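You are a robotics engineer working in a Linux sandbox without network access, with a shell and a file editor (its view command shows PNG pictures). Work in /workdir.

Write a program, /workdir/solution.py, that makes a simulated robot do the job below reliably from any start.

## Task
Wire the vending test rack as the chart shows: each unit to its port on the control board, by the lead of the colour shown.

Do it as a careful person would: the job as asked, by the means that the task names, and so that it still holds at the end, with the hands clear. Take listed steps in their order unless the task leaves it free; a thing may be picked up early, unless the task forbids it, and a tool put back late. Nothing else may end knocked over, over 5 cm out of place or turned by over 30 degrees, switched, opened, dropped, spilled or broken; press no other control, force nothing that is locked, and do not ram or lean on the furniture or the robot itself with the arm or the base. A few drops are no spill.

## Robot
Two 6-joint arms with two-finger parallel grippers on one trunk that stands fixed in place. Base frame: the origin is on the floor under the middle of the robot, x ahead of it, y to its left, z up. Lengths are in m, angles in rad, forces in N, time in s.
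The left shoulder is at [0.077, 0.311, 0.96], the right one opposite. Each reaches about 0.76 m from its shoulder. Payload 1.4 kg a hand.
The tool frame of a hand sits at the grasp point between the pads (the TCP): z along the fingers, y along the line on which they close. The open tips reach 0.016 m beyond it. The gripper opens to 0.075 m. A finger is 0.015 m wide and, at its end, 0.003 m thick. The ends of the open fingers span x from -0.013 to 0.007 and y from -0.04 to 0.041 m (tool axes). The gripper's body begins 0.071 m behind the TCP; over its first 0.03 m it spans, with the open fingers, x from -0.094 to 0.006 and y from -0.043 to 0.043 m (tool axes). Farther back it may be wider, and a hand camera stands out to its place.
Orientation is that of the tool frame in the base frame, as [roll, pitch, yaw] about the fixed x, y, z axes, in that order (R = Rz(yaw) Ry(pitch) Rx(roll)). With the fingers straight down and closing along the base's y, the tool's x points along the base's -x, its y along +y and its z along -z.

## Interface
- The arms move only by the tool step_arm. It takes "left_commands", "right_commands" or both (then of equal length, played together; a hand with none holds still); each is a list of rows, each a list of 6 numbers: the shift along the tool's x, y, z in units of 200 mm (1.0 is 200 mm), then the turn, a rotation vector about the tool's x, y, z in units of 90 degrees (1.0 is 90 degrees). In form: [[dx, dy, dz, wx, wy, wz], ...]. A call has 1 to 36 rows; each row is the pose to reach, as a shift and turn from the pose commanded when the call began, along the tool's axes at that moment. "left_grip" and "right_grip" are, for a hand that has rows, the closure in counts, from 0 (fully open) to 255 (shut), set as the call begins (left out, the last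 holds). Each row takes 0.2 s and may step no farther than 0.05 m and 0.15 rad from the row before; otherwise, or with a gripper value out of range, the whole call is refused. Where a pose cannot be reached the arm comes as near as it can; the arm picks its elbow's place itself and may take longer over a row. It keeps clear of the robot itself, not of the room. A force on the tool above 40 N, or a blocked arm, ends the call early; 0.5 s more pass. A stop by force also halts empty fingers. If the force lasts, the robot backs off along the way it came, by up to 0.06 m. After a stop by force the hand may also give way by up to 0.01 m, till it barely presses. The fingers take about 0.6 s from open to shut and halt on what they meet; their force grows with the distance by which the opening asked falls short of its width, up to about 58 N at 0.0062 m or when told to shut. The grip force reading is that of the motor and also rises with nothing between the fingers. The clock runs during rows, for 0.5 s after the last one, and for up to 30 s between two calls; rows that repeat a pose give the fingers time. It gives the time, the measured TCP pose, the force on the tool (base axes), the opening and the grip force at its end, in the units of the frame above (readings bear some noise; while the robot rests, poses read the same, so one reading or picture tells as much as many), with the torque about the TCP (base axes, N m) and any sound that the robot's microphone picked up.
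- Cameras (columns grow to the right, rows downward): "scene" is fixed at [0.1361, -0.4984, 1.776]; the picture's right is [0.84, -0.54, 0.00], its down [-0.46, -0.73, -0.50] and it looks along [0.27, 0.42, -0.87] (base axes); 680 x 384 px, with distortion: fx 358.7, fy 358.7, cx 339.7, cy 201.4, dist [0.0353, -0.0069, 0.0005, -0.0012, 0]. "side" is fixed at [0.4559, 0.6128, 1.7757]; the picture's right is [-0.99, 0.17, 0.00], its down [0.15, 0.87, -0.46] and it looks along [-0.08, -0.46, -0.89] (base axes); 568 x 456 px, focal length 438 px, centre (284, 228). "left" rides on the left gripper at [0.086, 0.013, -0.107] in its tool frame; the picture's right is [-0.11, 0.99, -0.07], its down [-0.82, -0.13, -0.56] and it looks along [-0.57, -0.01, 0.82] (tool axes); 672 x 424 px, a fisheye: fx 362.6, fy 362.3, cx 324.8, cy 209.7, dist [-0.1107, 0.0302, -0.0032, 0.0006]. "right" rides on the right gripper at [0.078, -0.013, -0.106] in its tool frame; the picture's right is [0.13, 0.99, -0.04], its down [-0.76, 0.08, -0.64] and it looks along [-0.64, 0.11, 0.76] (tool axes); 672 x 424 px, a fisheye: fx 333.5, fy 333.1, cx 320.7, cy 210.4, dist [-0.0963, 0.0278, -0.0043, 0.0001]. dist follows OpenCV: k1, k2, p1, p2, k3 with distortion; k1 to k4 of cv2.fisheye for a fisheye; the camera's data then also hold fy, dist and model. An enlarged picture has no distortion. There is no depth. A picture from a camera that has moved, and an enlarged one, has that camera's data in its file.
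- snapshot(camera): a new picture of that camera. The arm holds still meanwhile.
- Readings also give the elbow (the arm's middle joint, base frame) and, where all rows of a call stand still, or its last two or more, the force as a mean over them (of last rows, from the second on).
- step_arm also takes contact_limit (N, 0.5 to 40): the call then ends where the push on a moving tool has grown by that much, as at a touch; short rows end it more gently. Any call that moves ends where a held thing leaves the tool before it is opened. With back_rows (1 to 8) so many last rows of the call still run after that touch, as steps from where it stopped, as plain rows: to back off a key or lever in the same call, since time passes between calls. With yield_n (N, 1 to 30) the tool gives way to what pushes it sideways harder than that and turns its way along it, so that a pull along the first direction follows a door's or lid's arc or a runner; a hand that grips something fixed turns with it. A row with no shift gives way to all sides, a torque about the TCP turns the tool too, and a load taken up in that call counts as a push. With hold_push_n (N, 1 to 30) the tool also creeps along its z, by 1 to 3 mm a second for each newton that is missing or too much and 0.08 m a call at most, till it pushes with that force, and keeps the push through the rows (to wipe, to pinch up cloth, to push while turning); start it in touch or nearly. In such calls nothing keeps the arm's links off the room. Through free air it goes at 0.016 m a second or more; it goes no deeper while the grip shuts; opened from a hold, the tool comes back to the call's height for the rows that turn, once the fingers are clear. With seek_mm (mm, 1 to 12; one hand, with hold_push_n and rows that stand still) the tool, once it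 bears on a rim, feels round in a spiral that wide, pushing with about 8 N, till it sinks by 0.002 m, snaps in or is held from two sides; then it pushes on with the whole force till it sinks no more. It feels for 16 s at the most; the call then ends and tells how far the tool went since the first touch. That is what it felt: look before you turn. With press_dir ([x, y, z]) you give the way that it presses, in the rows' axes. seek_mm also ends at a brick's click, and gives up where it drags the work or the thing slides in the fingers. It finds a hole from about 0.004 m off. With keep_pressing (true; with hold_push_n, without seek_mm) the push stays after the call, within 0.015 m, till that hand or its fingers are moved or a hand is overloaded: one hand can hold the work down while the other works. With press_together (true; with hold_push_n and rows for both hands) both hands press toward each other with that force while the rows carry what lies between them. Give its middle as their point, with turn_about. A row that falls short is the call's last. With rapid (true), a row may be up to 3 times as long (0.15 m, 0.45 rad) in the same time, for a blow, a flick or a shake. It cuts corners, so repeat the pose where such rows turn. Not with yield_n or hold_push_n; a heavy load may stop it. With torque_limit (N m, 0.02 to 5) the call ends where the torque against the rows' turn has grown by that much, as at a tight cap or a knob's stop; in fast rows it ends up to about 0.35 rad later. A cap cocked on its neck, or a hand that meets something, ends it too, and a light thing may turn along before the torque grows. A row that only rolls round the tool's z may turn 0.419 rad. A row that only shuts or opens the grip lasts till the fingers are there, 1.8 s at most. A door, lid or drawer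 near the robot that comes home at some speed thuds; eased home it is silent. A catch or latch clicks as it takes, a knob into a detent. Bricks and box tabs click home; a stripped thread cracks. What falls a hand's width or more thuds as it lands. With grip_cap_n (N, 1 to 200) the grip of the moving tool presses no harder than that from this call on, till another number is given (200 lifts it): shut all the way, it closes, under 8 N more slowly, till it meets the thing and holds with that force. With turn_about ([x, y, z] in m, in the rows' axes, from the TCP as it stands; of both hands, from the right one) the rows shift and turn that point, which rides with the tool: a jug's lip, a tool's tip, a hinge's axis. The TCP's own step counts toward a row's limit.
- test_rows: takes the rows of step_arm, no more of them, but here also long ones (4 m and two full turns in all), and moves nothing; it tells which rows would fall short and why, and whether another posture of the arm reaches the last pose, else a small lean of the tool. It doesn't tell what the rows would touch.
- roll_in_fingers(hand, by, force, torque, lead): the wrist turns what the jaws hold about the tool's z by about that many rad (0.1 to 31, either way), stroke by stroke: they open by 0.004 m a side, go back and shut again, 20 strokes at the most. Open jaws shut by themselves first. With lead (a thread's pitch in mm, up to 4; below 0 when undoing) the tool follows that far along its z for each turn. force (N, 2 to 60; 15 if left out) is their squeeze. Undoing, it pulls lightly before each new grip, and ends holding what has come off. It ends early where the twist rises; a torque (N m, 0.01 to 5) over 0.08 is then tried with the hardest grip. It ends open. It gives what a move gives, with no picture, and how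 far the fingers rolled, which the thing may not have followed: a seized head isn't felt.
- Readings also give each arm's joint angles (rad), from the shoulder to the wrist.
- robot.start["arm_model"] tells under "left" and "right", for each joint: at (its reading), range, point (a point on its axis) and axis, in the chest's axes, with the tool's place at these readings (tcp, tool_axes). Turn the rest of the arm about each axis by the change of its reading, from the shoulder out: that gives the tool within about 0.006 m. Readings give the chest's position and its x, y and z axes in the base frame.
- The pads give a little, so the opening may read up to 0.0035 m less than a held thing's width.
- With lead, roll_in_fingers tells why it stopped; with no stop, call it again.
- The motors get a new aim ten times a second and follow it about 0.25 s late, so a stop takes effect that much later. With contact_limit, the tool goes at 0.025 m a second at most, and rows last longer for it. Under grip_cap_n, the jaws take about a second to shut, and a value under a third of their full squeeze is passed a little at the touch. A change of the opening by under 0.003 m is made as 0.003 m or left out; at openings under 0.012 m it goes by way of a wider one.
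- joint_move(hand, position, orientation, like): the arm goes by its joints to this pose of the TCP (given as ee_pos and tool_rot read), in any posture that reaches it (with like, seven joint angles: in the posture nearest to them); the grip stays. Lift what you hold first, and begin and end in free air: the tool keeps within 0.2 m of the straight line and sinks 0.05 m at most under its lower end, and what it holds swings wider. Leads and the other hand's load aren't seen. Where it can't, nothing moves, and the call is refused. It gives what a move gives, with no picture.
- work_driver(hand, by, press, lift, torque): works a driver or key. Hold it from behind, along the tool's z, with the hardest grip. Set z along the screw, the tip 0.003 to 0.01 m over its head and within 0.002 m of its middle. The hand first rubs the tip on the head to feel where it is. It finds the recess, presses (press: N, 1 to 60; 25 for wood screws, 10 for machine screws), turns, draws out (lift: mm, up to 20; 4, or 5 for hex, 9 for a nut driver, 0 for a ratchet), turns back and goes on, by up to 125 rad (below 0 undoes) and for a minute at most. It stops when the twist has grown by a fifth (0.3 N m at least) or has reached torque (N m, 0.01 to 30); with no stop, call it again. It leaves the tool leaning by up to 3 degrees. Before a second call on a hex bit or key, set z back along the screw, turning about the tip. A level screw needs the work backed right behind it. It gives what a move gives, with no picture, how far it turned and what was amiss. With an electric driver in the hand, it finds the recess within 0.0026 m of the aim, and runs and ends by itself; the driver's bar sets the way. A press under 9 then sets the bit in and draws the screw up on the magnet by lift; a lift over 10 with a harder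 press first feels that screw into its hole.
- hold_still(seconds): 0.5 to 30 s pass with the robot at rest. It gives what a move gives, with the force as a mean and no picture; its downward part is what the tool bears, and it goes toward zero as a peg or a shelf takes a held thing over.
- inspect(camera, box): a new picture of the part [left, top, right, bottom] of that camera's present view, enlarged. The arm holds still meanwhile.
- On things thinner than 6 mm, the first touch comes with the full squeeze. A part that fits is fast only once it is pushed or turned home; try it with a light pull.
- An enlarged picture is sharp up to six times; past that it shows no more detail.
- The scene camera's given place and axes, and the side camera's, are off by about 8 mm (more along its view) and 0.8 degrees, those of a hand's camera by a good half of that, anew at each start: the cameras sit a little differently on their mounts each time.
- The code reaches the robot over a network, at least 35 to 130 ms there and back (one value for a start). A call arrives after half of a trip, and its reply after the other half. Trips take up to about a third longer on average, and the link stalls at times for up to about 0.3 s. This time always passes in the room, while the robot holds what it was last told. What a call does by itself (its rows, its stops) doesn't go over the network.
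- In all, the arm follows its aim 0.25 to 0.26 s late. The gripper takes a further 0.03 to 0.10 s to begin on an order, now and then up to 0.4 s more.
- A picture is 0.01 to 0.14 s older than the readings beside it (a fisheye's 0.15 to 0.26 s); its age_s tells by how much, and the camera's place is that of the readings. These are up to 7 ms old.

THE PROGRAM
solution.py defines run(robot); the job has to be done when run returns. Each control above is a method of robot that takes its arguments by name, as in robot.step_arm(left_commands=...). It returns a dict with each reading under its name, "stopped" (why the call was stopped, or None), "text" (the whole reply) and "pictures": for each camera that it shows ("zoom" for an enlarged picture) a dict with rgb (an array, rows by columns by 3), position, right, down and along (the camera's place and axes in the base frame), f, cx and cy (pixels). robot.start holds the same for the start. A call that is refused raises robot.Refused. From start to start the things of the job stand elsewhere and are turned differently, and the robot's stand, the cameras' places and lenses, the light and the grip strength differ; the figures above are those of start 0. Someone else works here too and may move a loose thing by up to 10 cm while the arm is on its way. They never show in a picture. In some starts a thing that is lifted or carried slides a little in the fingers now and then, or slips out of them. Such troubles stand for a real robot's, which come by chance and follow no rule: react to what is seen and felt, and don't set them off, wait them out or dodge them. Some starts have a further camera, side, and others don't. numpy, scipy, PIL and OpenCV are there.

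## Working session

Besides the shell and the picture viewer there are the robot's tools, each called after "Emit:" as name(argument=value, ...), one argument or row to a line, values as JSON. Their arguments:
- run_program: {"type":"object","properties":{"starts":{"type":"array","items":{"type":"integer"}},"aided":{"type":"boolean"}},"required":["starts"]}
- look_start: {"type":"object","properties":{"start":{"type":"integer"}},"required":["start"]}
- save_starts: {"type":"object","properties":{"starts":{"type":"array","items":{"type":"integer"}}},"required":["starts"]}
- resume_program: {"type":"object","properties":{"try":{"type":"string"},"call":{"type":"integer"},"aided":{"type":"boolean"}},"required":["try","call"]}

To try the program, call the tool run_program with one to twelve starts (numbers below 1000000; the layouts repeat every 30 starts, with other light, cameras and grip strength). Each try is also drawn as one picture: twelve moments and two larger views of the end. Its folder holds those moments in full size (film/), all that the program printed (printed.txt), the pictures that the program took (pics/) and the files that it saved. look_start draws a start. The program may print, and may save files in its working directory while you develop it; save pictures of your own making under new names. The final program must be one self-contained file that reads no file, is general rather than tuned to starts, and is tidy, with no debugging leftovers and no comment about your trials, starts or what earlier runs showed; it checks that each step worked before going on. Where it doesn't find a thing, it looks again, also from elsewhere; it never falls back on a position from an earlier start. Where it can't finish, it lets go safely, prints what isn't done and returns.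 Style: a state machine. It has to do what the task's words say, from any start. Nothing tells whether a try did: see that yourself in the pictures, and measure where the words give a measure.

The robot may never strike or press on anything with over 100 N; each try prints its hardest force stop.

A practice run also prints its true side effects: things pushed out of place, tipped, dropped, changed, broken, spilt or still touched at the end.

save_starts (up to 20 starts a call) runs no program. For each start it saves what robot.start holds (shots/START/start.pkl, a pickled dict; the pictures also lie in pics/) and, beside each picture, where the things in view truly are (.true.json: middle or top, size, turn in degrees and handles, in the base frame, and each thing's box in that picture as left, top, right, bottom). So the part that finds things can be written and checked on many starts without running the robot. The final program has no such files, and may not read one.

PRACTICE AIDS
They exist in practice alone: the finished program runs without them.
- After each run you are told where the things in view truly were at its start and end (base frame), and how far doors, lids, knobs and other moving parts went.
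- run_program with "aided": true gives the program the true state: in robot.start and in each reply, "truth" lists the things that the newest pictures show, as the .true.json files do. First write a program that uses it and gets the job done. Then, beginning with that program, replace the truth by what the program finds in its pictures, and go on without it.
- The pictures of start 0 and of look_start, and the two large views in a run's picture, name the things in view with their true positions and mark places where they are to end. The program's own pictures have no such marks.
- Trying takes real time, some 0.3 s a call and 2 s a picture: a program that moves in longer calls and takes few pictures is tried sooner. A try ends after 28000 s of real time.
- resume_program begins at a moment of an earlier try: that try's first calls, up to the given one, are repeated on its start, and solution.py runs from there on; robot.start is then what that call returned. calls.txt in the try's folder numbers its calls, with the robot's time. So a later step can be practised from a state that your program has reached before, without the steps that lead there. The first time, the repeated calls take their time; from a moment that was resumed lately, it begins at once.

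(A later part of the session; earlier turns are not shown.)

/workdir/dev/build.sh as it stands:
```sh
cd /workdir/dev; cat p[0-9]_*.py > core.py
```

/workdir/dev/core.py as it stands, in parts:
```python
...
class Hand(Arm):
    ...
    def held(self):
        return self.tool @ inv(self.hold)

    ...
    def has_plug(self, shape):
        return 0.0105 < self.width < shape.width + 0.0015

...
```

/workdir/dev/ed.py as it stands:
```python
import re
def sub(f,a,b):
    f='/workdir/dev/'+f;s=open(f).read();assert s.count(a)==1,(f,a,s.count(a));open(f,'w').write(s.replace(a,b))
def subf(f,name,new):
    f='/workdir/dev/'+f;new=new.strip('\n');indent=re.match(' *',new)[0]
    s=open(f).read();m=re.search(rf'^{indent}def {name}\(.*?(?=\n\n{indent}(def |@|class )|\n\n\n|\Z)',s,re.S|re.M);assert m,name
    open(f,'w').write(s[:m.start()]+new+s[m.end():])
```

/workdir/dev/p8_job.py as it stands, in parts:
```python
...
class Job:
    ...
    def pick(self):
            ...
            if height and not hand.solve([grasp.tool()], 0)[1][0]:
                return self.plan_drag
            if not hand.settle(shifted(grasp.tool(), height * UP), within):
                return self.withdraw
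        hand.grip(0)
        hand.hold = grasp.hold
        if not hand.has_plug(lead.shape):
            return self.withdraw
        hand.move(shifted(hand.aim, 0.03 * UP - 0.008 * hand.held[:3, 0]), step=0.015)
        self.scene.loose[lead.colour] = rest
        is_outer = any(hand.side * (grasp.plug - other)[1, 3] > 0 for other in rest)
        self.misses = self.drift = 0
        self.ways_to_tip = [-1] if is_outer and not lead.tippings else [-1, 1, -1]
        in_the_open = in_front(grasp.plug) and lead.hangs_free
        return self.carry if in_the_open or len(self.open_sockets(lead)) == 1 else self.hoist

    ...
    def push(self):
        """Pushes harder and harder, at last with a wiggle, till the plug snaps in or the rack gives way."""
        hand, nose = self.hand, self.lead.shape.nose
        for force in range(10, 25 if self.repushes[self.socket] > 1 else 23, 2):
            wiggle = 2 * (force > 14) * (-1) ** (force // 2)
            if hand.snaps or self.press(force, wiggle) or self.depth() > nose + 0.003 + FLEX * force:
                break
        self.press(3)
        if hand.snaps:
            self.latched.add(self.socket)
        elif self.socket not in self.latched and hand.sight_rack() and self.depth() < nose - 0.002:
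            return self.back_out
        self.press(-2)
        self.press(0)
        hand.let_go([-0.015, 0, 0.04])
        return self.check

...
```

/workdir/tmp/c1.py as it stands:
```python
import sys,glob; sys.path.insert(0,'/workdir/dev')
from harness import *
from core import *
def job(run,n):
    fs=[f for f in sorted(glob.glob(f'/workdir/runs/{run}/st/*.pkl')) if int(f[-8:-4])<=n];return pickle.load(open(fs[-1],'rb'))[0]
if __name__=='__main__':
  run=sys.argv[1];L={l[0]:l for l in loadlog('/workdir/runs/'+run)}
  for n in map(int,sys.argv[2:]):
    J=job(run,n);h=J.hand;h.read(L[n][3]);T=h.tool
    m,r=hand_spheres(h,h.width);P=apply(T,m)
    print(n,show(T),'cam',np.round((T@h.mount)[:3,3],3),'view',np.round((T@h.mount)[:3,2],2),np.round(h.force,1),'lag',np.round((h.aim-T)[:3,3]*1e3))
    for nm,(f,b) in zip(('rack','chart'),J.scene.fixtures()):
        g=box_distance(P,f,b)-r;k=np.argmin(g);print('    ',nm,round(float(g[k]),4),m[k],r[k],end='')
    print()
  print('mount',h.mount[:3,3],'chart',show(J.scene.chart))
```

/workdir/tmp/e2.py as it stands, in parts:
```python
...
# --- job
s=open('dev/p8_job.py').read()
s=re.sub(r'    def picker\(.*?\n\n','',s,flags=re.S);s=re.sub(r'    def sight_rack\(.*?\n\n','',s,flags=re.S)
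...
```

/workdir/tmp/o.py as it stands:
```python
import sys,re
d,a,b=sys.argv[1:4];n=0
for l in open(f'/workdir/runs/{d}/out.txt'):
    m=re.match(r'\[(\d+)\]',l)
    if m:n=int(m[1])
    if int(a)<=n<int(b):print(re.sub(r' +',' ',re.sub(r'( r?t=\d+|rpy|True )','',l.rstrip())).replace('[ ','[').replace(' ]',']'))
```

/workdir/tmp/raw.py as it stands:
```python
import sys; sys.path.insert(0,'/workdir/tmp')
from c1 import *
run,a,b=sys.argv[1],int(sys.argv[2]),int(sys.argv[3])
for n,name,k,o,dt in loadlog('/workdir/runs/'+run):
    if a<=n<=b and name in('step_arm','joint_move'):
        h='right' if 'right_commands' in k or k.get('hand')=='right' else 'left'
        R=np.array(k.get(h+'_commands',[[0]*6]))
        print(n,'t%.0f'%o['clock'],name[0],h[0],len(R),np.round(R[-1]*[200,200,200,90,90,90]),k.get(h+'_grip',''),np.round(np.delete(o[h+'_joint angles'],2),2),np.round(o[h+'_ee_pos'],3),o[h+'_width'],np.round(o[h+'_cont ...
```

Emit:
run_program(
  starts=[312,313,314,315,316,317,318,319,320,321,322,323],
  aided=true,
)

```text
start 312: the program ran to its end; ended at 622 s after 576 calls; force stops 0; side effects: none; picture: runs/055_start312/film.png
truly, at the start (base frame, m): yellow lead middle [0.462, 0.461, 0.735]; yellow plug middle [0.563, 0.499, 0.739], turned -89.0 degrees; yellow plug middle [0.565, 0.429, 0.739], turned -89.0 degrees; blue lead middle [0.304, 0.173, 0.735]; blue plug middle [0.38, 0.218, 0.739], turned -83.0 degrees; blue plug middle [0.389, 0.148, 0.739], turned -83.0 degrees; green lead middle [0.31, -0.045, 0.735]; green plug middle [0.389, -0.005, 0.739], turned -87.0 degrees; green plug middle [0.393, -0.075, 0.739], turned -87.0 degrees; white lead middle [0.561, -0.24, 0.735]; white plug middle [0.645, -0.157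, 0.739], turned -99.0 degrees; white plug middle [0.634, -0.226, 0.739], turned -99.0 degrees; red lead middle [0.59, -0.416, 0.735]; red plug middle [0.699, -0.365, 0.739], turned -82.0 degrees; red plug middle [0.709, -0.434, 0.739], turned -82.0 degrees; vending test rack middle [0.494, 0.082, 0.795], turned -86.0 degrees
truly, at the end (base frame, m): yellow lead middle [0.336, 0.24, 0.754]; yellow plug middle [0.416, 0.345, 0.777], turned -85.0 degrees; yellow plug middle [0.429, 0.145, 0.777], turned -88.0 degrees; blue lead middle [0.343, 0.215, 0.767]; blue plug middle [0.421, 0.255, 0.777], turned -87.0 degrees; blue plug middle [0.426, 0.185, 0.777], turned -86.0 degrees; green lead middle [0.36, -0.018, 0.757]; green plug middle [0.436, 0.022, 0.777], turned -87.0 degrees; green plug middle [0.441, -0.048, 0.777], turned -87.0 degrees; white lead middle [0.357, -0.033, 0.757]; white plug middle [0.429, 0.103, 0.777], turned -86.0 degrees; white plug middle [0.444, -0.129, 0.777], turned -88.0 degrees; red lead middle [0.347, -0.075, 0.755]; red plug middle [0.431, 0.062, 0.777], turned -86.0 degrees; red plug middle [0.448, -0.201, 0.777], turned -86.0 degrees

start 313: the program ran to its end; ended at 663 s after 569 calls; force stops 0; side effects: none; picture: runs/055_start313/film.png
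truly, at the start (base frame, m): yellow lead middle [0.63, 0.371, 0.745]; yellow plug middle [0.724, 0.424, 0.749], turned -80.0 degrees; yellow plug middle [0.736, 0.355, 0.749], turned -80.0 degrees; blue lead middle [0.33, 0.099, 0.745]; blue plug middle [0.411, 0.135, 0.749], turned -90.0 degrees; blue plug middle [0.411, 0.065, 0.749], turned -90.0 degrees; green lead middle [0.335, -0.109, 0.745]; green plug middle [0.416, -0.073, 0.749], turned -89.0 degrees; green plug middle [0.417, -0.143, 0.749], turned -89.0 degrees; white lead middle [0.548, -0.301, 0.745]; white plug middle [0.659, -0.275, 0.749], turned -95.0 degrees; white plug middle [0.653, -0.345, 0.749], turned -95.0 degrees; red lead middle [0.638, -0.484, 0.745]; red plug middle [0.719, -0.395, 0.749], turned -59.0 degrees; red plug middle [0.755, -0.454, 0.749], turned -59.0 degrees
truly, at the end (base frame, m): yellow lead middle [0.388, 0.206, 0.764]; yellow plug middle [0.475, 0.306, 0.787], turned -88.0 degrees; yellow plug middle [0.475, 0.106, 0.787], turned -91.0 degrees; blue lead middle [0.393, 0.181, 0.777]; blue plug middle [0.474, 0.216, 0.787], turned -90.0 degrees; blue plug middle [0.474, 0.146, 0.787], turned -89.0 degrees; green lead middle [0.394, -0.052, 0.776]; green plug middle [0.475, -0.018, 0.787], turned -90.0 degrees; green plug middle [0.475, -0.088, 0.787], turned -90.0 degrees; white lead middle [0.391, -0.056, 0.77]; white plug middle [0.473, 0.064, 0.787], turned -88.0 degrees; white plug middle [0.473, -0.168, 0.787], turned -91.0 degrees; red lead middle [0.383, -0.1, 0.763]; red plug middle [0.473, 0.023, 0.787], turned -89.0 degrees; red plug middle [0.474, -0.241, 0.787], turned -90.0 degrees

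start 314: the program ran to its end; ended at 795 s after 715 calls; force stops 0; side effects: none; picture: runs/055_start314/film.png
truly, at the start (base frame, m): yellow lead middle [0.502, 0.372, 0.741]; yellow plug middle [0.577, 0.45, 0.745], turned -62.0 degrees; yellow plug middle [0.609, 0.388, 0.745], turned -62.0 degrees; blue lead middle [0.328, 0.125, 0.741]; blue plug middle [0.408, 0.161, 0.745], turned -89.0 degrees; blue plug middle [0.409, 0.091, 0.745], turned -89.0 degrees; green lead middle [0.329, -0.066, 0.741]; green plug middle [0.409, -0.027, 0.745], turned -87.0 degrees; green plug middle [0.412, -0.097, 0.745], turned -87.0 degrees; white lead middle [0.618, -0.308, 0.74]; white plug middle [0.731, -0.302, 0.745], turned -105.0 degrees; white plug middle [0.713, -0.369, 0.745], turned -105.0 degrees; red lead middle [0.556, -0.517, 0.731]; red plug middle [0.65, -0.446, 0.745], turned -68.0 degrees; red plug middle [0.677, -0.51, 0.745], turned -68.0 degrees
truly, at the end (base frame, m): yellow lead middle [0.38, 0.18, 0.763]; yellow plug middle [0.468, 0.284, 0.782], turned -90.0 degrees; yellow plug middle [0.46, 0.085, 0.783], turned -94.0 degrees; blue lead middle [0.383, 0.162, 0.772]; blue plug middle [0.465, 0.195, 0.782], turned -92.0 degrees; blue plug middle [0.463, 0.125, 0.782], turned -92.0 degrees; green lead middle [0.375, -0.071, 0.772]; green plug middle [0.457, -0.039, 0.782], turned -92.0 degrees; green plug middle [0.454, -0.109, 0.782], turned -92.0 degrees; white lead middle [0.365, -0.069, 0.759]; white plug middle [0.457, 0.043, 0.782], turned -90.0 degrees; white plug middle [0.449, -0.189, 0.782], turned -93.0 degrees; red lead middle [0.359, -0.126, 0.761]; red plug middle [0.456, 0.002, 0.782], turned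 -91.0 degrees; red plug middle [0.447, -0.262, 0.783], turned -92.0 degrees

start 315: the program ran to its end; ended at 599 s after 552 calls; force stops 0; side effects: none; picture: runs/055_start315/film.png
truly, at the start (base frame, m): yellow lead middle [0.562, 0.346, 0.744]; yellow plug middle [0.628, 0.431, 0.748], turned -57.0 degrees; yellow plug middle [0.666, 0.373, 0.748], turned -57.0 degrees; blue lead middle [0.312, 0.168, 0.744]; blue plug middle [0.398, 0.189, 0.748], turned -100.0 degrees; blue plug middle [0.386, 0.12, 0.748], turned -100.0 degrees; green lead middle [0.331, -0.028, 0.744]; green plug middle [0.419, -0.023, 0.748], turned -110.0 degrees; green plug middle [0.396, -0.089, 0.748], turned -110.0 degrees; white lead middle [0.627, -0.281, 0.746]; white plug middle [0.739, -0.242, 0.748], turned -98.0 degrees; white plug middle [0.73, -0.312, 0.748], turned -98.0 degrees; red lead middle [0.594, -0.343, 0.744]; red plug middle [0.713, -0.364, 0.748], turned -117.0 degrees; red plug middle [0.682, -0.427, 0.748], turned -117.0 degrees
truly, at the end (base frame, m): yellow lead middle [0.355, 0.202, 0.763]; yellow plug middle [0.427, 0.314, 0.786], turned -81.0 degrees; yellow plug middle [0.452, 0.116, 0.786], turned -84.0 degrees; blue lead middle [0.363, 0.18, 0.776]; blue plug middle [0.438, 0.225, 0.786], turned -83.0 degrees; blue plug middle [0.447, 0.156, 0.786], turned -82.0 degrees; green lead middle [0.392, -0.052, 0.775]; green plug middle [0.467, -0.007, 0.786], turned -83.0 degrees; green plug middle [0.476, -0.076, 0.786], turned -83.0 degrees; white lead middle [0.383, -0.055, 0.762]; white plug middle [0.456, 0.074, 0.786], turned -82.0 degrees; white plug middle [0.485, -0.156, 0.786], turned -84.0 degrees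; red lead middle [0.386, -0.108, 0.764]; red plug middle [0.461, 0.034, 0.786], turned -82.0 degrees; red plug middle [0.494, -0.228, 0.786], turned -83.0 degrees

start 316: the program ran to its end; ended at 594 s after 527 calls; force stops 0; side effects: none; picture: runs/055_start316/film.png
truly, at the start (base frame, m): yellow lead middle [0.501, 0.358, 0.744]; yellow plug middle [0.6, 0.404, 0.749], turned -84.0 degrees; yellow plug middle [0.607, 0.334, 0.749], turned -84.0 degrees; blue lead middle [0.338, 0.074, 0.744]; blue plug middle [0.422, 0.102, 0.749], turned -95.0 degrees; blue plug middle [0.416, 0.032, 0.749], turned -95.0 degrees; green lead middle [0.321, -0.118, 0.744]; green plug middle [0.404, -0.085, 0.749], turned -92.0 degrees; green plug middle [0.402, -0.155, 0.749], turned -92.0 degrees; white lead middle [0.567, -0.352, 0.744]; white plug middle [0.67, -0.304, 0.749], turned -83.0 degrees; white plug middle [0.679, -0.373, 0.749], turned -83.0 degrees; red lead middle [0.569, -0.536, 0.744]; red plug middle [0.686, -0.503, 0.749], turned -91.0 degrees; red plug middle [0.684, -0.573, 0.749], turned -91.0 degrees
truly, at the end (base frame, m): yellow lead middle [0.385, 0.163, 0.764]; yellow plug middle [0.482, 0.254, 0.786], turned -94.0 degrees; yellow plug middle [0.461, 0.055, 0.786], turned -97.0 degrees; blue lead middle [0.389, 0.138, 0.776]; blue plug middle [0.473, 0.165, 0.786], turned -96.0 degrees; blue plug middle [0.465, 0.095, 0.786], turned -96.0 degrees; green lead middle [0.365, -0.095, 0.776]; green plug middle [0.449, -0.068, 0.786], turned -96.0 degrees; green plug middle [0.442, -0.138, 0.786], turned -96.0 degrees; white lead middle [0.356, -0.093, 0.761]; white plug middle [0.455, 0.013, 0.786], turned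 -94.0 degrees; white plug middle [0.432, -0.218, 0.786], turned -97.0 degrees; red lead middle [0.346, -0.149, 0.765]; red plug middle [0.451, -0.027, 0.786], turned -95.0 degrees; red plug middle [0.424, -0.29, 0.787], turned -96.0 degrees

start 317: the program ran to its end; ended at 593 s after 511 calls; force stops 0; side effects: none; picture: runs/055_start317/film.png
truly, at the start (base frame, m): yellow lead middle [0.489, 0.336, 0.746]; yellow plug middle [0.589, 0.376, 0.751], turned -87.0 degrees; yellow plug middle [0.593, 0.306, 0.751], turned -87.0 degrees; blue lead middle [0.38, 0.121, 0.747]; blue plug middle [0.467, 0.135, 0.751], turned -104.0 degrees; blue plug middle [0.45, 0.067, 0.751], turned -104.0 degrees; green lead middle [0.343, -0.187, 0.747]; green plug middle [0.428, -0.161, 0.751], turned -97.0 degrees; green plug middle [0.42, -0.231, 0.751], turned -97.0 degrees; white lead middle [0.609, -0.44, 0.746]; white plug middle [0.686, -0.356, 0.751], turned -61.0 degrees; white plug middle [0.72, -0.418, 0.751], turned -61.0 degrees; red lead middle [0.52, -0.539, 0.746]; red plug middle [0.64, -0.527, 0.751], turned -101.0 degrees; red plug middle [0.627, -0.595, 0.751], turned -101.0 degrees; vending test rack middle [0.566, -0.048, 0.806], turned -92.0 degrees
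truly, at the end (base frame, m): yellow lead middle [0.424, 0.125, 0.766]; yellow plug middle [0.515, 0.221, 0.789], turned -91.0 degrees; yellow plug middle [0.507, 0.021, 0.789], turned -93.0 degrees; blue lead middle [0.43, 0.1, 0.778]; blue plug middle [0.512, 0.132, 0.788], turned -92.0 degrees; blue plug middle [0.509, 0.062, 0.788], turned -92.0 degrees; green lead middle [0.421, -0.133, 0.778]; green plug middle [0.503, -0.102, 0.788], turned -93.0 degrees; green plug middle [0.5, -0.172, 0.788], turned -92.0 degrees; white lead middle [0.411, -0.133, 0.765]; white plug middle [0.504, -0.021, 0.788], turned -90.0 degrees; white plug middle [0.495, -0.253, 0.788], turned -93.0 degrees; red lead middle [0.405, -0.189, 0.767]; red plug middle [0.502, -0.061, 0.789], turned -91.0 degrees; red plug middle [0.492, -0.325, 0.789], turned -92.0 degrees

start 318: the program ran to its end; ended at 611 s after 550 calls; force stops 0; side effects: none; picture: runs/055_start318/film.png
truly, at the start (base frame, m): yellow lead middle [0.607, 0.38, 0.742]; yellow plug middle [0.702, 0.402, 0.747], turned -84.0 degrees; yellow plug middle [0.71, 0.333, 0.747], turned -84.0 degrees; blue lead middle [0.37, 0.15, 0.742]; blue plug middle [0.454, 0.175, 0.747], turned -97.0 degrees; blue plug middle [0.446, 0.106, 0.747], turned -97.0 degrees; green lead middle [0.34, -0.096, 0.742]; green plug middle [0.422, -0.063, 0.747], turned -91.0 degrees; green plug middle [0.42, -0.133, 0.747], turned -91.0 degrees; white lead middle [0.497, -0.342, 0.742]; white plug middle [0.61, -0.326, 0.747], turned -100.0 degrees; white plug middle [0.597, -0.395, 0.747], turned -100.0 degrees; red lead middle [0.569, -0.485, 0.742]; red plug middle [0.675, -0.427, 0.747], turned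 -78.0 degrees; red plug middle [0.689, -0.496, 0.747], turned -78.0 degrees
truly, at the end (base frame, m): yellow lead middle [0.424, 0.239, 0.762]; yellow plug middle [0.521, 0.315, 0.784], turned -97.0 degrees; yellow plug middle [0.492, 0.117, 0.784], turned -100.0 degrees; blue lead middle [0.423, 0.203, 0.774]; blue plug middle [0.508, 0.226, 0.784], turned -98.0 degrees; blue plug middle [0.498, 0.157, 0.784], turned -98.0 degrees; green lead middle [0.389, -0.028, 0.774]; green plug middle [0.474, -0.005, 0.784], turned -99.0 degrees; green plug middle [0.463, -0.074, 0.784], turned -98.0 degrees; white lead middle [0.379, -0.026, 0.761]; white plug middle [0.484, 0.076, 0.784], turned -98.0 degrees; white plug middle [0.45, -0.154, 0.784], turned -99.0 degrees; red lead middle [0.368, -0.081, 0.762]; red plug middle [0.478, 0.035, 0.784], turned -98.0 degrees; red plug middle [0.439, -0.225, 0.785], turned -98.0 degrees

start 319: the program ran to its end; ended at 697 s after 650 calls; force stops 0; side effects: none; picture: runs/055_start319/film.png
truly, at the start (base frame, m): yellow lead middle [0.694, 0.481, 0.748]; yellow plug middle [0.8, 0.459, 0.752], turned -120.0 degrees; yellow plug middle [0.765, 0.399, 0.752], turned -120.0 degrees; blue lead middle [0.398, 0.137, 0.748]; blue plug middle [0.481, 0.169, 0.752], turned -93.0 degrees; blue plug middle [0.478, 0.099, 0.752], turned -93.0 degrees; green lead middle [0.381, -0.018, 0.748]; green plug middle [0.452, 0.036, 0.752], turned -76.0 degrees; green plug middle [0.469, -0.032, 0.752], turned -76.0 degrees; white lead middle [0.503, -0.366, 0.747]; white plug middle [0.586, -0.288, 0.752], turned -65.0 degrees; white plug middle [0.615, -0.352, 0.752], turned -65.0 degrees; red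 lead middle [0.64, -0.454, 0.747]; red plug middle [0.761, -0.451, 0.752], turned -106.0 degrees; red plug middle [0.742, -0.519, 0.752], turned -106.0 degrees
truly, at the end (base frame, m): yellow lead middle [0.447, 0.242, 0.767]; yellow plug middle [0.541, 0.335, 0.79], turned -93.0 degrees; yellow plug middle [0.526, 0.135, 0.79], turned -95.0 degrees; blue lead middle [0.451, 0.217, 0.78]; blue plug middle [0.534, 0.246, 0.79], turned -95.0 degrees; blue plug middle [0.529, 0.176, 0.79], turned -94.0 degrees; green lead middle [0.433, -0.016, 0.78]; green plug middle [0.516, 0.013, 0.79], turned -94.0 degrees; green plug middle [0.511, -0.058, 0.79], turned -94.0 degrees; white lead middle [0.422, -0.014, 0.767]; white plug middle [0.521, 0.094, 0.79], turned -93.0 degrees; white plug middle [0.501, -0.137, 0.789], turned -96.0 degrees; red lead middle [0.415, -0.071, 0.768]; red plug middle [0.517, 0.053, 0.79], turned -93.0 degrees; red plug middle [0.497, -0.21, 0.79], turned -94.0 degrees

start 320: the program ran to its end; ended at 550 s after 496 calls; force stops 0; side effects: none; picture: runs/055_start320/film.png
truly, at the start (base frame, m): yellow lead middle [0.567, 0.451, 0.736]; yellow plug middle [0.631, 0.518, 0.74], turned -45.0 degrees; yellow plug middle [0.68, 0.468, 0.74], turned -45.0 degrees; blue lead middle [0.311, 0.152, 0.736]; blue plug middle [0.39, 0.192, 0.74], turned -87.0 degrees; blue plug middle [0.394, 0.122, 0.74], turned -87.0 degrees; green lead middle [0.328, -0.042, 0.736]; green plug middle [0.413, -0.019, 0.74], turned -99.0 degrees; green plug middle [0.403, -0.088, 0.74], turned -99.0 degrees; white lead middle [0.588, -0.239, 0.736]; white plug middle [0.696, -0.188, 0.74], turned -96.0 degrees; white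 plug middle [0.689, -0.257, 0.74], turned -96.0 degrees; red lead middle [0.577, -0.395, 0.736]; red plug middle [0.693, -0.361, 0.74], turned -91.0 degrees; red plug middle [0.692, -0.432, 0.74], turned -91.0 degrees; vending test rack middle [0.512, 0.1, 0.796], turned -87.0 degrees
truly, at the end (base frame, m): yellow lead middle [0.356, 0.269, 0.755]; yellow plug middle [0.436, 0.363, 0.778], turned -85.0 degrees; yellow plug middle [0.446, 0.163, 0.778], turned -89.0 degrees; blue lead middle [0.362, 0.233, 0.768]; blue plug middle [0.441, 0.273, 0.778], turned -86.0 degrees; blue plug middle [0.445, 0.203, 0.778], turned -86.0 degrees; green lead middle [0.374, 0.001, 0.768]; green plug middle [0.453, 0.04, 0.778], turned -87.0 degrees; green plug middle [0.455, -0.03, 0.778], turned -87.0 degrees; white lead middle [0.366, -0.006, 0.755]; white plug middle [0.447, 0.121, 0.778], turned -87.0 degrees; white plug middle [0.459, -0.111, 0.778], turned -88.0 degrees; red lead middle [0.363, -0.056, 0.756]; red plug middle [0.449, 0.08, 0.778], turned -86.0 degrees; red plug middle [0.463, -0.183, 0.778], turned -87.0 degrees

start 321: the program ran to its end; ended at 673 s after 577 calls; force stops 0; side effects: none; picture: runs/055_start321/film.png
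truly, at the start (base frame, m): yellow lead middle [0.577, 0.395, 0.736]; yellow plug middle [0.677, 0.434, 0.74], turned -88.0 degrees; yellow plug middle [0.68, 0.364, 0.74], turned -88.0 degrees; blue lead middle [0.373, 0.077, 0.736]; blue plug middle [0.457, 0.106, 0.74], turned -94.0 degrees; blue plug middle [0.451, 0.036, 0.74], turned -94.0 degrees; green lead middle [0.379, -0.048, 0.736]; green plug middle [0.463, -0.019, 0.74], turned -94.0 degrees; green plug middle [0.457, -0.089, 0.74], turned -94.0 degrees; white lead middle [0.623, -0.291, 0.736]; white plug middle [0.737, -0.253, 0.74], turned -103.0 degrees; white plug middle [0.72, -0.321, 0.74], turned -103.0 degrees; red lead middle [0.645, -0.505, 0.727]; red plug middle [0.706, -0.402, 0.74], turned -47.0 degrees; red plug middle [0.754, -0.453, 0.74], turned -47.0 degrees
truly, at the end (base frame, m): yellow lead middle [0.407, 0.199, 0.753]; yellow plug middle [0.483, 0.308, 0.778], turned -83.0 degrees; yellow plug middle [0.501, 0.108, 0.778], turned -86.0 degrees; blue lead middle [0.414, 0.176, 0.767]; blue plug middle [0.491, 0.218, 0.778], turned -85.0 degrees; blue plug middle [0.497, 0.149, 0.778], turned -85.0 degrees; green lead middle [0.435, -0.057, 0.767]; green plug middle [0.512, -0.015, 0.778], turned -85.0 degrees; green plug middle [0.518, -0.085, 0.778], turned -84.0 degrees; white lead middle [0.427, -0.065, 0.755]; white plug middle [0.503, 0.067, 0.778], turned -84.0 degrees; white plug middle [0.523, -0.165, 0.778], turned -86.0 degrees; red lead middle [0.426, -0.113, 0.756]; red plug middle [0.507, 0.026, 0.778], turned -84.0 degrees; red plug middle [0.53, -0.237, 0.778], turned -85.0 degrees

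start 322: the program ran to its end; ended at 616 s after 553 calls; force stops 0; side effects: none; picture: runs/055_start322/film.png
truly, at the start (base frame, m): yellow lead middle [0.624, 0.243, 0.741]; yellow plug middle [0.683, 0.241, 0.745], turned -68.0 degrees; yellow plug middle [0.71, 0.176, 0.745], turned -68.0 degrees; blue lead middle [0.358, 0.069, 0.741]; blue plug middle [0.445, 0.088, 0.745], turned -101.0 degrees; blue plug middle [0.432, 0.02, 0.745], turned -101.0 degrees; green lead middle [0.337, -0.135, 0.741]; green plug middle [0.422, -0.109, 0.745], turned -96.0 degrees; green plug middle [0.414, -0.179, 0.745], turned -96.0 degrees; white lead middle [0.523, -0.426, 0.741]; white plug middle [0.624, -0.367, 0.745], turned -93.0 degrees; white plug middle [0.62, -0.437, 0.745], turned -93.0 degrees; red lead middle [0.588, -0.512, 0.74]; red plug middle [0.708, -0.526, 0.745], turned -114.0 degrees; red plug middle [0.68, -0.59, 0.745], turned -114.0 degrees; vending test rack middle [0.542, -0.069, 0.8], turned -93.0 degrees
truly, at the end (base frame, m): yellow lead middle [0.411, 0.121, 0.764]; yellow plug middle [0.494, 0.2, 0.783], turned -92.0 degrees; yellow plug middle [0.484, 0.0, 0.783], turned -94.0 degrees; blue lead middle [0.409, 0.08, 0.766]; blue plug middle [0.49, 0.111, 0.782], turned -93.0 degrees; blue plug middle [0.486, 0.041, 0.782], turned -93.0 degrees; green lead middle [0.395, -0.154, 0.772]; green plug middle [0.478, -0.123, 0.783], turned -93.0 degrees; green plug middle [0.474, -0.193, 0.783], turned -92.0 degrees; white lead middle [0.391, -0.165, 0.761]; white plug middle [0.48, -0.042, 0.782], turned -92.0 degrees; white plug middle [0.468, -0.274, 0.782], turned -94.0 degrees; red lead middle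 [0.38, -0.209, 0.76]; red plug middle [0.478, -0.083, 0.783], turned -92.0 degrees; red plug middle [0.465, -0.346, 0.783], turned -93.0 degrees

start 323: the program ran to its end; ended at 641 s after 562 calls; force stops 0; side effects: none; picture: runs/055_start323/film.png
truly, at the start (base frame, m): yellow lead middle [0.503, 0.367, 0.738]; yellow plug middle [0.575, 0.418, 0.743], turned -53.0 degrees; yellow plug middle [0.618, 0.362, 0.743], turned -53.0 degrees; blue lead middle [0.313, 0.116, 0.739]; blue plug middle [0.391, 0.157, 0.743], turned -86.0 degrees; blue plug middle [0.397, 0.088, 0.743], turned -85.0 degrees; green lead middle [0.329, -0.099, 0.739]; green plug middle [0.406, -0.056, 0.743], turned -84.0 degrees; green plug middle [0.413, -0.125, 0.743], turned -84.0 degrees; white lead middle [0.609, -0.285, 0.738]; white plug middle [0.71, -0.22, 0.743], turned -102.0 degrees; white plug middle [0.695, -0.288, 0.743], turned -102.0 degrees; red lead middle [0.627, -0.459, 0.738]; red plug middle [0.732, -0.398, 0.743], turned -77.0 degrees; red plug middle [0.748, -0.466, 0.743], turned -77.0 degrees; vending test rack middle [0.513, 0.025, 0.798], turned -89.0 degrees
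truly, at the end (base frame, m): yellow lead middle [0.362, 0.201, 0.764]; yellow plug middle [0.447, 0.291, 0.781], turned -87.0 degrees; yellow plug middle [0.45, 0.09, 0.781], turned -90.0 degrees; blue lead middle [0.369, 0.165, 0.765]; blue plug middle [0.447, 0.201, 0.78], turned -89.0 degrees; blue plug middle [0.45, 0.131, 0.78], turned -90.0 degrees; green lead middle [0.372, -0.069, 0.77]; green plug middle [0.453, -0.033, 0.78], turned -89.0 degrees; green plug middle [0.454, -0.103, 0.78], turned -89.0 degrees; white lead middle [0.367, -0.082, 0.757]; white plug middle [0.449, 0.049, 0.78], turned -88.0 degrees; white plug middle [0.453, -0.184, 0.781], turned -90.0 degrees; red lead middle [0.361, -0.124, 0.758]; red plug middle [0.45, 0.008, 0.781], turned -88.0 degrees; red plug middle [0.455, -0.256, 0.781], turned -89.0 degrees
```

```bash
cd /workdir && python3 tmp/sum.py 055 | grep -vE "^    (blue|green)@[0-9]+: lPcaeuR\([A-Z]+,[0-9]+\) lPcaeuR\([A-Z]+,[0-9]+\)$" | sed -e "s/'B', 'BILLS', 'C', 'COINS', 'D', 'DISPLAY', 'E', 'KEYPAD', 'MOTOR'\]/OK/"
```

```text
055_start312 [575] t=620 rt=1056 FINISH red COINS 
    blue@45: lPc?aeuR(KE,14) lPcaeuR(A,14)
    yellow@192: lPHXL lPHcaeuR(B,14) lPcaeuR(CO,16)
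    white@319: l-PHcL lPcaeuR(C,16) lPcaeuR(DI,12)
    red@435: lPHcabaeuR(D,14) lPcaeuR(MO,14)RRRRRRRRRR<finish>
    OK 10
055_start313 [568] t=660 rt=1149 FINISH red COINS 
    yellow@191: lPHcaeuR(B,16) lPcaeuR(CO,12)
    white@286: lPHFFcaeuR(C,14) lPcaeuR(DI,12)
    red@446: lPHcaeuR(D,12) lPcaeuR(MO,14)RRRRRRRRRR<finish>
    OK 10
055_start314 [714] t=792 rt=1354 FINISH red COINS 
    green@119: lPcaeuR(BI,18) lPcaebaeuR(E,14)
    yellow@209: lPHFFFFT lDs lPHcaeuR(B,16) lPcaeuR(CO,14)
    white@462: lPHFcaeuR(C,16) lPcaeuR(DI,14)
    red@589: lPHcaeuR(D,16) lPcaeuR(MO,12)RRRRRRRRRR<finish>
    OK 10
055_start315 [551] t=596 rt=1058 FINISH red COINS 
    yellow@190: l-PHFcL lPcaeuR(B,16) lPcaeuR(CO,16)
    white@336: lPHcaeuR(C,16) lPcaeuR(DI,16)
    red@429: lPHcaeuR(D,14) lPcaeuR(MO,12)RRRRRRRRRR<finish>
    OK 10
055_start316 [526] t=591 rt=1006 FINISH red COINS 
    yellow@192: lPHcaeuR(B,14) lPcaeuR(CO,12)
    white@285: lPHFcaeuR(C,16) lPcaeuR(DI,14)
    red@408: lPHcaeuR(D,12) lPcaeuR(MO,14)RRRRRRRRRR<finish>
    OK 10
055_start317 [510] t=590 rt=1003 FINISH red COINS 
    yellow@188: lPHcaeuR(B,12) lPcaeuR(CO,16)
    white@281: lPHcaeuR(C,16) lPcaeuR(DI,12)
    red@371: lPHcabaeuR(D,14) lPcaeuR(MO,16)RRRRRRRRR0R<finish>
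    OK 10
055_start318 [549] t=608 rt=1053 FINISH red COINS 
    green@117: lPcaeuR(E,14) lPcaebabaeuR(BI,16)
    yellow@226: l--PHcL lPcaeuR(B,16) lPcaeuR(CO,14)
    white@340: lPHcaeuR(C,16) lPcaeuR(DI,12)
    red@430: lPHcaeuR(D,10) lPcaeuR(MO,14)RRRRRRRRRR<finish>
    OK 10
055_start319 [649] t=694 rt=1189 FINISH red COINS 
    green@122: lPcaebaebaeuR(BI,14) lPcaeuR(E,16)
    yellow@235: l------------Ds lPHcaeuR(B,16) lPcaeuR(CO,14)
    white@359: lPHcL lPcaeuR(C,16) lPcaeuR(DI,14)
    red@470: l-----Ds lPHcababaeuR(D,14) lPcaeuR(MO,16)RRRRRRRRRR<finish>
    OK 10
055_start320 [495] t=547 rt=946 FINISH red COINS 
    yellow@186: lPHcaeuR(B,22) lPcaeuR(CO,20)
    white@285: lPHcaeuR(C,16) lPcaeuR(DI,12)
    red@376: lPHcaeuR(D,10) lPcaeuR(MO,14)RRRRRRRRRR<finish>
    OK 10
055_start321 [576] t=670 rt=1118 FINISH red COINS 
    yellow@199: lPHFcaeuR(B,14) lPcaeuR(CO,16)
    white@329: l--PHcL lPcaeuR(C,16) lPcaeuR(DI,12)
    red@437: lPW lPHcaeuR(D,14) lPW lPcaeuR(MO,12)RRRRRRRRRR<finish>
    OK 10
055_start322 [552] t=612 rt=1039 FINISH red COINS 
    yellow@191: l--PHcL lPcaeuR(B,14) lPcaeuR(CO,16)
    white@304: l-PHcL lPcaeuR(C,16) lPcaeuR(DI,12)
    red@415: l-PHcL lPcaeuR(D,12) lPcaeuR(MO,16)RRRRRRRRRR<finish>
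    OK 10
055_start323 [561] t=638 rt=1079 FINISH red COINS 
    yellow@190: l-PW l-PHcL lPcaeuR(B,14) lPcaeuR(CO,16)
    white@315: l--PHcL lPcaeuR(C,16) lPcaeuR(DI,12)
    red@420: l-PHcL lPcaeuR(D,16) lPcaeuR(MO,12)RRRRRRRRRR<finish>
    OK 10
```

```bash
cd /workdir; python3 tmp/o.py 055_start320 225 285 | grep -E "ENTER|press|measure|CHECK|sight_rack W" | cut -c1-140; python3 tmp/sum.py 055 048 041 040 039 | grep -oE "\([A-Z]+,[0-9-]+\)" | tr -d '()' | awk -F, '{a[$2]++} END{for(k in a)print k,a[k]}' | sort -n | tr '\n' ';'; echo; python3 tmp/o.py 055_start312 192 232 | cut -c1-170;  python3 tmp/o.py 055_start312 49 62 | cut -c1-170
```

```text
[225] ENTER yellow B ([-94.6 258.9 7.] [0. 0. 64.], [-30.6 66.3 45.] [0. -1. 2.])
 press None F 3 read [-3.3 0.8 -1.1] enc [-21. 67.1 46.1] [-0.1 -0.3 0.2] w 0.0166
 press None F 6 read [-4.4 0.7 -3.] enc [-17. 67.4 46.4] [-0.2 -0.6 0.1] w 0.0166
 press None F 10 read [-10.8 -0. -0.] enc [-15. 66.6 46.5] [-0.3 -0.7 -0.2] w 0.0166
 press None F 12 read [-14.5 1.7 1.3] enc [-13.3 67.2 46.9] [-0. -0.8 -0.2] w 0.0166
 press None F 14 read [-16.6 0.8 1.2] enc [-12.8 67.6 46.8] [0.1 -0.6 -0.2] w 0.0166
 press None F 16 read [-17.2 -1.6 2.9] enc [-12.2 68.7 47.1] [0.2 -0.3 0.1] w 0.0166
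 press None F 18 read [-19.8 3.1 1.3] enc [-11.4 67.4 48.] [0. -0.4 -0.1] w 0.0166
 press None F 20 read [-19.4 -0.8 7.2] enc [-11.2 69.2 47.5] [0.5 -0.4 0.2] w 0.0166
 press None F 22 snap read [-21.5 0.7 2.1] enc [-5.8 67.8 48.1] [0. -1.3 0.2] w 0.0166
 press None F 3 snap read [-11.3 2.5 3.] enc [-10.8 65.7 44.1] [0.1 -0. -0.7] w 0.0166
 press None F -2 snap read [3.6 -1.6 -0.9] enc [-12.8 63.7 43.9] [0. 0.8 -0.9] w 0.0166
 press None F 0 snap read [2.1 -1.2 -5.] enc [-12.7 63.5 44.] [-0.5 -0. -0.7] w 0.0166
[241] CHECK yellow B ([-93.6 258.9 7.] [0. 0. 69.], [-12.7 65.4 45.] [0. -1. 1.])
 sight_rack W [448.9 92.1 734.5] [0. 0.2 2.7]
 sight_rack W [449.4 92.3 734.9] [0. 0.2 2.6]
 measure_hold w 0.0168 [-9.1 0.8 10.5] [-179.9 39.7 179.7]
 measure_hold w 0.0168 [-11.4 1.3 11.3] [-179.4 39.3 -179.1]
[266] ENTER yellow COINS ([-29.1 267.5 46.] [0. -1. 1.], [-12.7 65.4 45.] [0. -1. 1.])
 press None F 3 read [-4.7 -0.6 -0.3] enc [-19.5 267.4 46.2] [0.2 -0.4 -0.] w 0.017
 press None F 6 read [-10.8 -1.5 0.7] enc [-16.7 267. 46.7] [0.1 -0.6 -0.2] w 0.017
 press None F 10 read [-10.5 -0.9 -1.3] enc [-16.2 267. 46.4] [0.2 -0.7 -0.3] w 0.017
 press None F 12 read [-14.6 -1.2 2.7] enc [-14.5 266.9 46.5] [0. -0.6 -0.3] w 0.017
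 press None F 14 read [-16.4 -1.7 1.] enc [-13.6 267.1 46.9] [0. -0.5 -0.3] w 0.017
 press None F 16 read [-16.8 -1.9 4.6] enc [-12.8 268.7 47.] [0.4 -0.3 -0.2] w 0.017
 press None F 18 read [-19.6 0.7 7.6] enc [-12.9 266.2 46.6] [0. -0.2 -0.5] w 0.017
 press None F 20 snap read [-20.1 -2.3 6.2] enc [-9.2 268.9 45.8] [0.3 -1. -0.2] w 0.0166
 press None F 3 snap read [-9.8 -1.2 3.3] enc [-12. 267.5 44.4] [0.2 -0.3 -0.3] w 0.0166
 press None F -2 snap read [3.7 0.6 -0.4] enc [-13.5 269.1 43.7] [0.3 0.5 -0.3] w 0.0166
 press None F 0 snap read [1.1 0.3 -2.5] enc [-13.2 267.8 44.3] [0.2 -0.1 -0.3] w 0.0166
[281] CHECK yellow COINS ([-12.1 266.6 45.] [0. -1. -0.], [-12.6 66.4 45.] [0. 0. -1.])
 sight_rack W [447. 90.4 734.5] [-0. 0.2 2.2]
- 1;3 1;10 10;12 118;14 229;16 167;18 32;20 5;22 2;
[192] LOCATE yellow BILLS
 sight_rack W [423.6 78.6 735.1] [0.1 0.1 3.4]
 confirm ([141. 412.3 8.7] [0.5 1.4 -1.9], 0.83)
[197] PLAN yellow BILLS ([147.9 411.2 7.] [0. 0. -3.], [145. 341.2 7.] [0. 0. -3.])
 plan_grasp (twist [-13. 0. -12.] hold [-10.3 0. 11.] [180. 40. 180.] open 0.040 plug [138.3 342.4 8.1] [0.9 2.2 -2.1], [-13. 67. 45.] [0. 0. 0.])
[197] PICK yellow B
 confirm ([138.5 345.4 6.] [0.2 0.2 -2.3], 0.82)
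 settle [1.1 0.8 0.1]
 confirm ([138.4 345.9 5.8] [0.1 0.1 -2.4], 0.80)
 settle [0.9 0.4 1.9]
 !! left stopped in row 3 (left hand): the held thing left the tool; the commanded pose is now the measured one None [122.8 351.9 41.2] [-163. 38.5 176.4] [2.1 0.5 -1.1]
[204] HOIST yellow B
 pull [118. 408. 458.]
[220] LAND yellow B
[220] RECOVER yellow B
[223] LAY_DOWN yellow None
[226] CHOOSE_LEAD yellow None ([147.9 411.2 7.] [0. 0. -3.], [139. 340.6 7.] [0. 0. -4.])
[226] LOCATE yellow None
 sight_rack W [422.9 77.8 734.6] [0.1 0.1 3.4]
 confirm ([143. 413.8 7.4] [-0. -0.5 -2.4], 0.84)
[231] PLAN yellow None ([147.9 411.2 7.] [0. 0. -3.], [139. 340.6 7.] [0. 0. -4.])
 plan_grasp (twist [-13. 0. -12.] hold [-10.3 0. 11.] [180. 40. 180.] open 0.040 plug [133. 343.9 8.2] [1.2 2.3 -3.6], [-13. 67. 45.] [0. 0. 0.])
[231] PICK yellow B
 confirm ([134.2 346.9 6.5] [0.4 0.1 -4.], 0.82)
 settle [-1.4 -0.9 -2.]
 confirm ([133.1 347.3 6.2] [0.1 0.1 -4.], 0.79)
 settle [-0.7 0.8 1.6]
[49] PLAN blue None ([-54.2 143.6 7.] [0. 0. 3.], [-50.1 73.2 7.] [0. 0. 3.])
 plan_grasp (twist [0. 0. 0.] hold [-10.3 0. 11.] [180. 40. 180.] open 0.040 plug [-55.7 143. 5.3] [-0.5 2.4 2.9], [-13. 178. 45.] [0. 0. 0.])
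[49] PICK blue KEYPAD
 confirm ([-57.5 142.7 7.3] [0.1 -0.1 3.], 0.87)
 settle [0.3 0.9 0.2]
 confirm ([-56.9 143. 7.] [-0.1 -0.4 3.1], 0.94)
 settle [-0.1 -0.1 0.1]
[56] CARRY blue KEYPAD
 sight_rack [-54.3 176.9 57.5] [0.2 0.2 0.]
 measure_hold False w 0.0172 [-10.3 0. 11.] [180. 40. 180.]
[60] ALIGN blue KEYPAD
 measure_hold w 0.017 [-10.3 0. 11.1] [179.9 39.8 -180.]
 sight_rack [-32.2 178. 45.4] [-0.1 0. 0.]
 sight_rack [-28.2 177.3 46.3] [-0.1 -0.2 0.]
```

```bash
cd /workdir && python3 - <<'E'
import sys;sys.path.insert(0,'dev')
from ed import *
sub('p8_job.py','range(10, 25 if self.repushes[self.socket] > 1 else 23, 2)','range(10, 23 + 2 * self.repushes[self.socket], 2)')
sub('p8_job.py','''0.008 * hand.held[:3, 0]), step=0.015)
''','''0.008 * hand.held[:3, 0]), step=0.015)
        if not hand.has_plug(lead.shape):
            return self.withdraw
''')
E
sh dev/build.sh; python3 tmp/raw.py 055_start312 204 206 | cut -c1-600 | head -30
```

```text
204 t220 s l 3 [-14.  -5. -27.  -0.   0.   0.]  [-0.43  0.78  1.68  0.09  1.03 -0.37] [0.545 0.446 0.789] 0.0 [ 2.  1. -1.] stopped in row 3 ( 
205 t221 s l 1 [-17.  -5. -18.  -0.  -0.   0.]  [-0.43  0.73  1.66  0.16  1.03 -0.37] [0.544 0.444 0.81 ] 0.0 [ 5.  2. -3.]  
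206 t222 s l 2 [-17.  -5. -18.  -0.  -0.   0.]  [-0.43  0.68  1.63  0.24  1.03 -0.37] [0.544 0.444 0.835] 0.0 [ 4.  2. -1.]  
```

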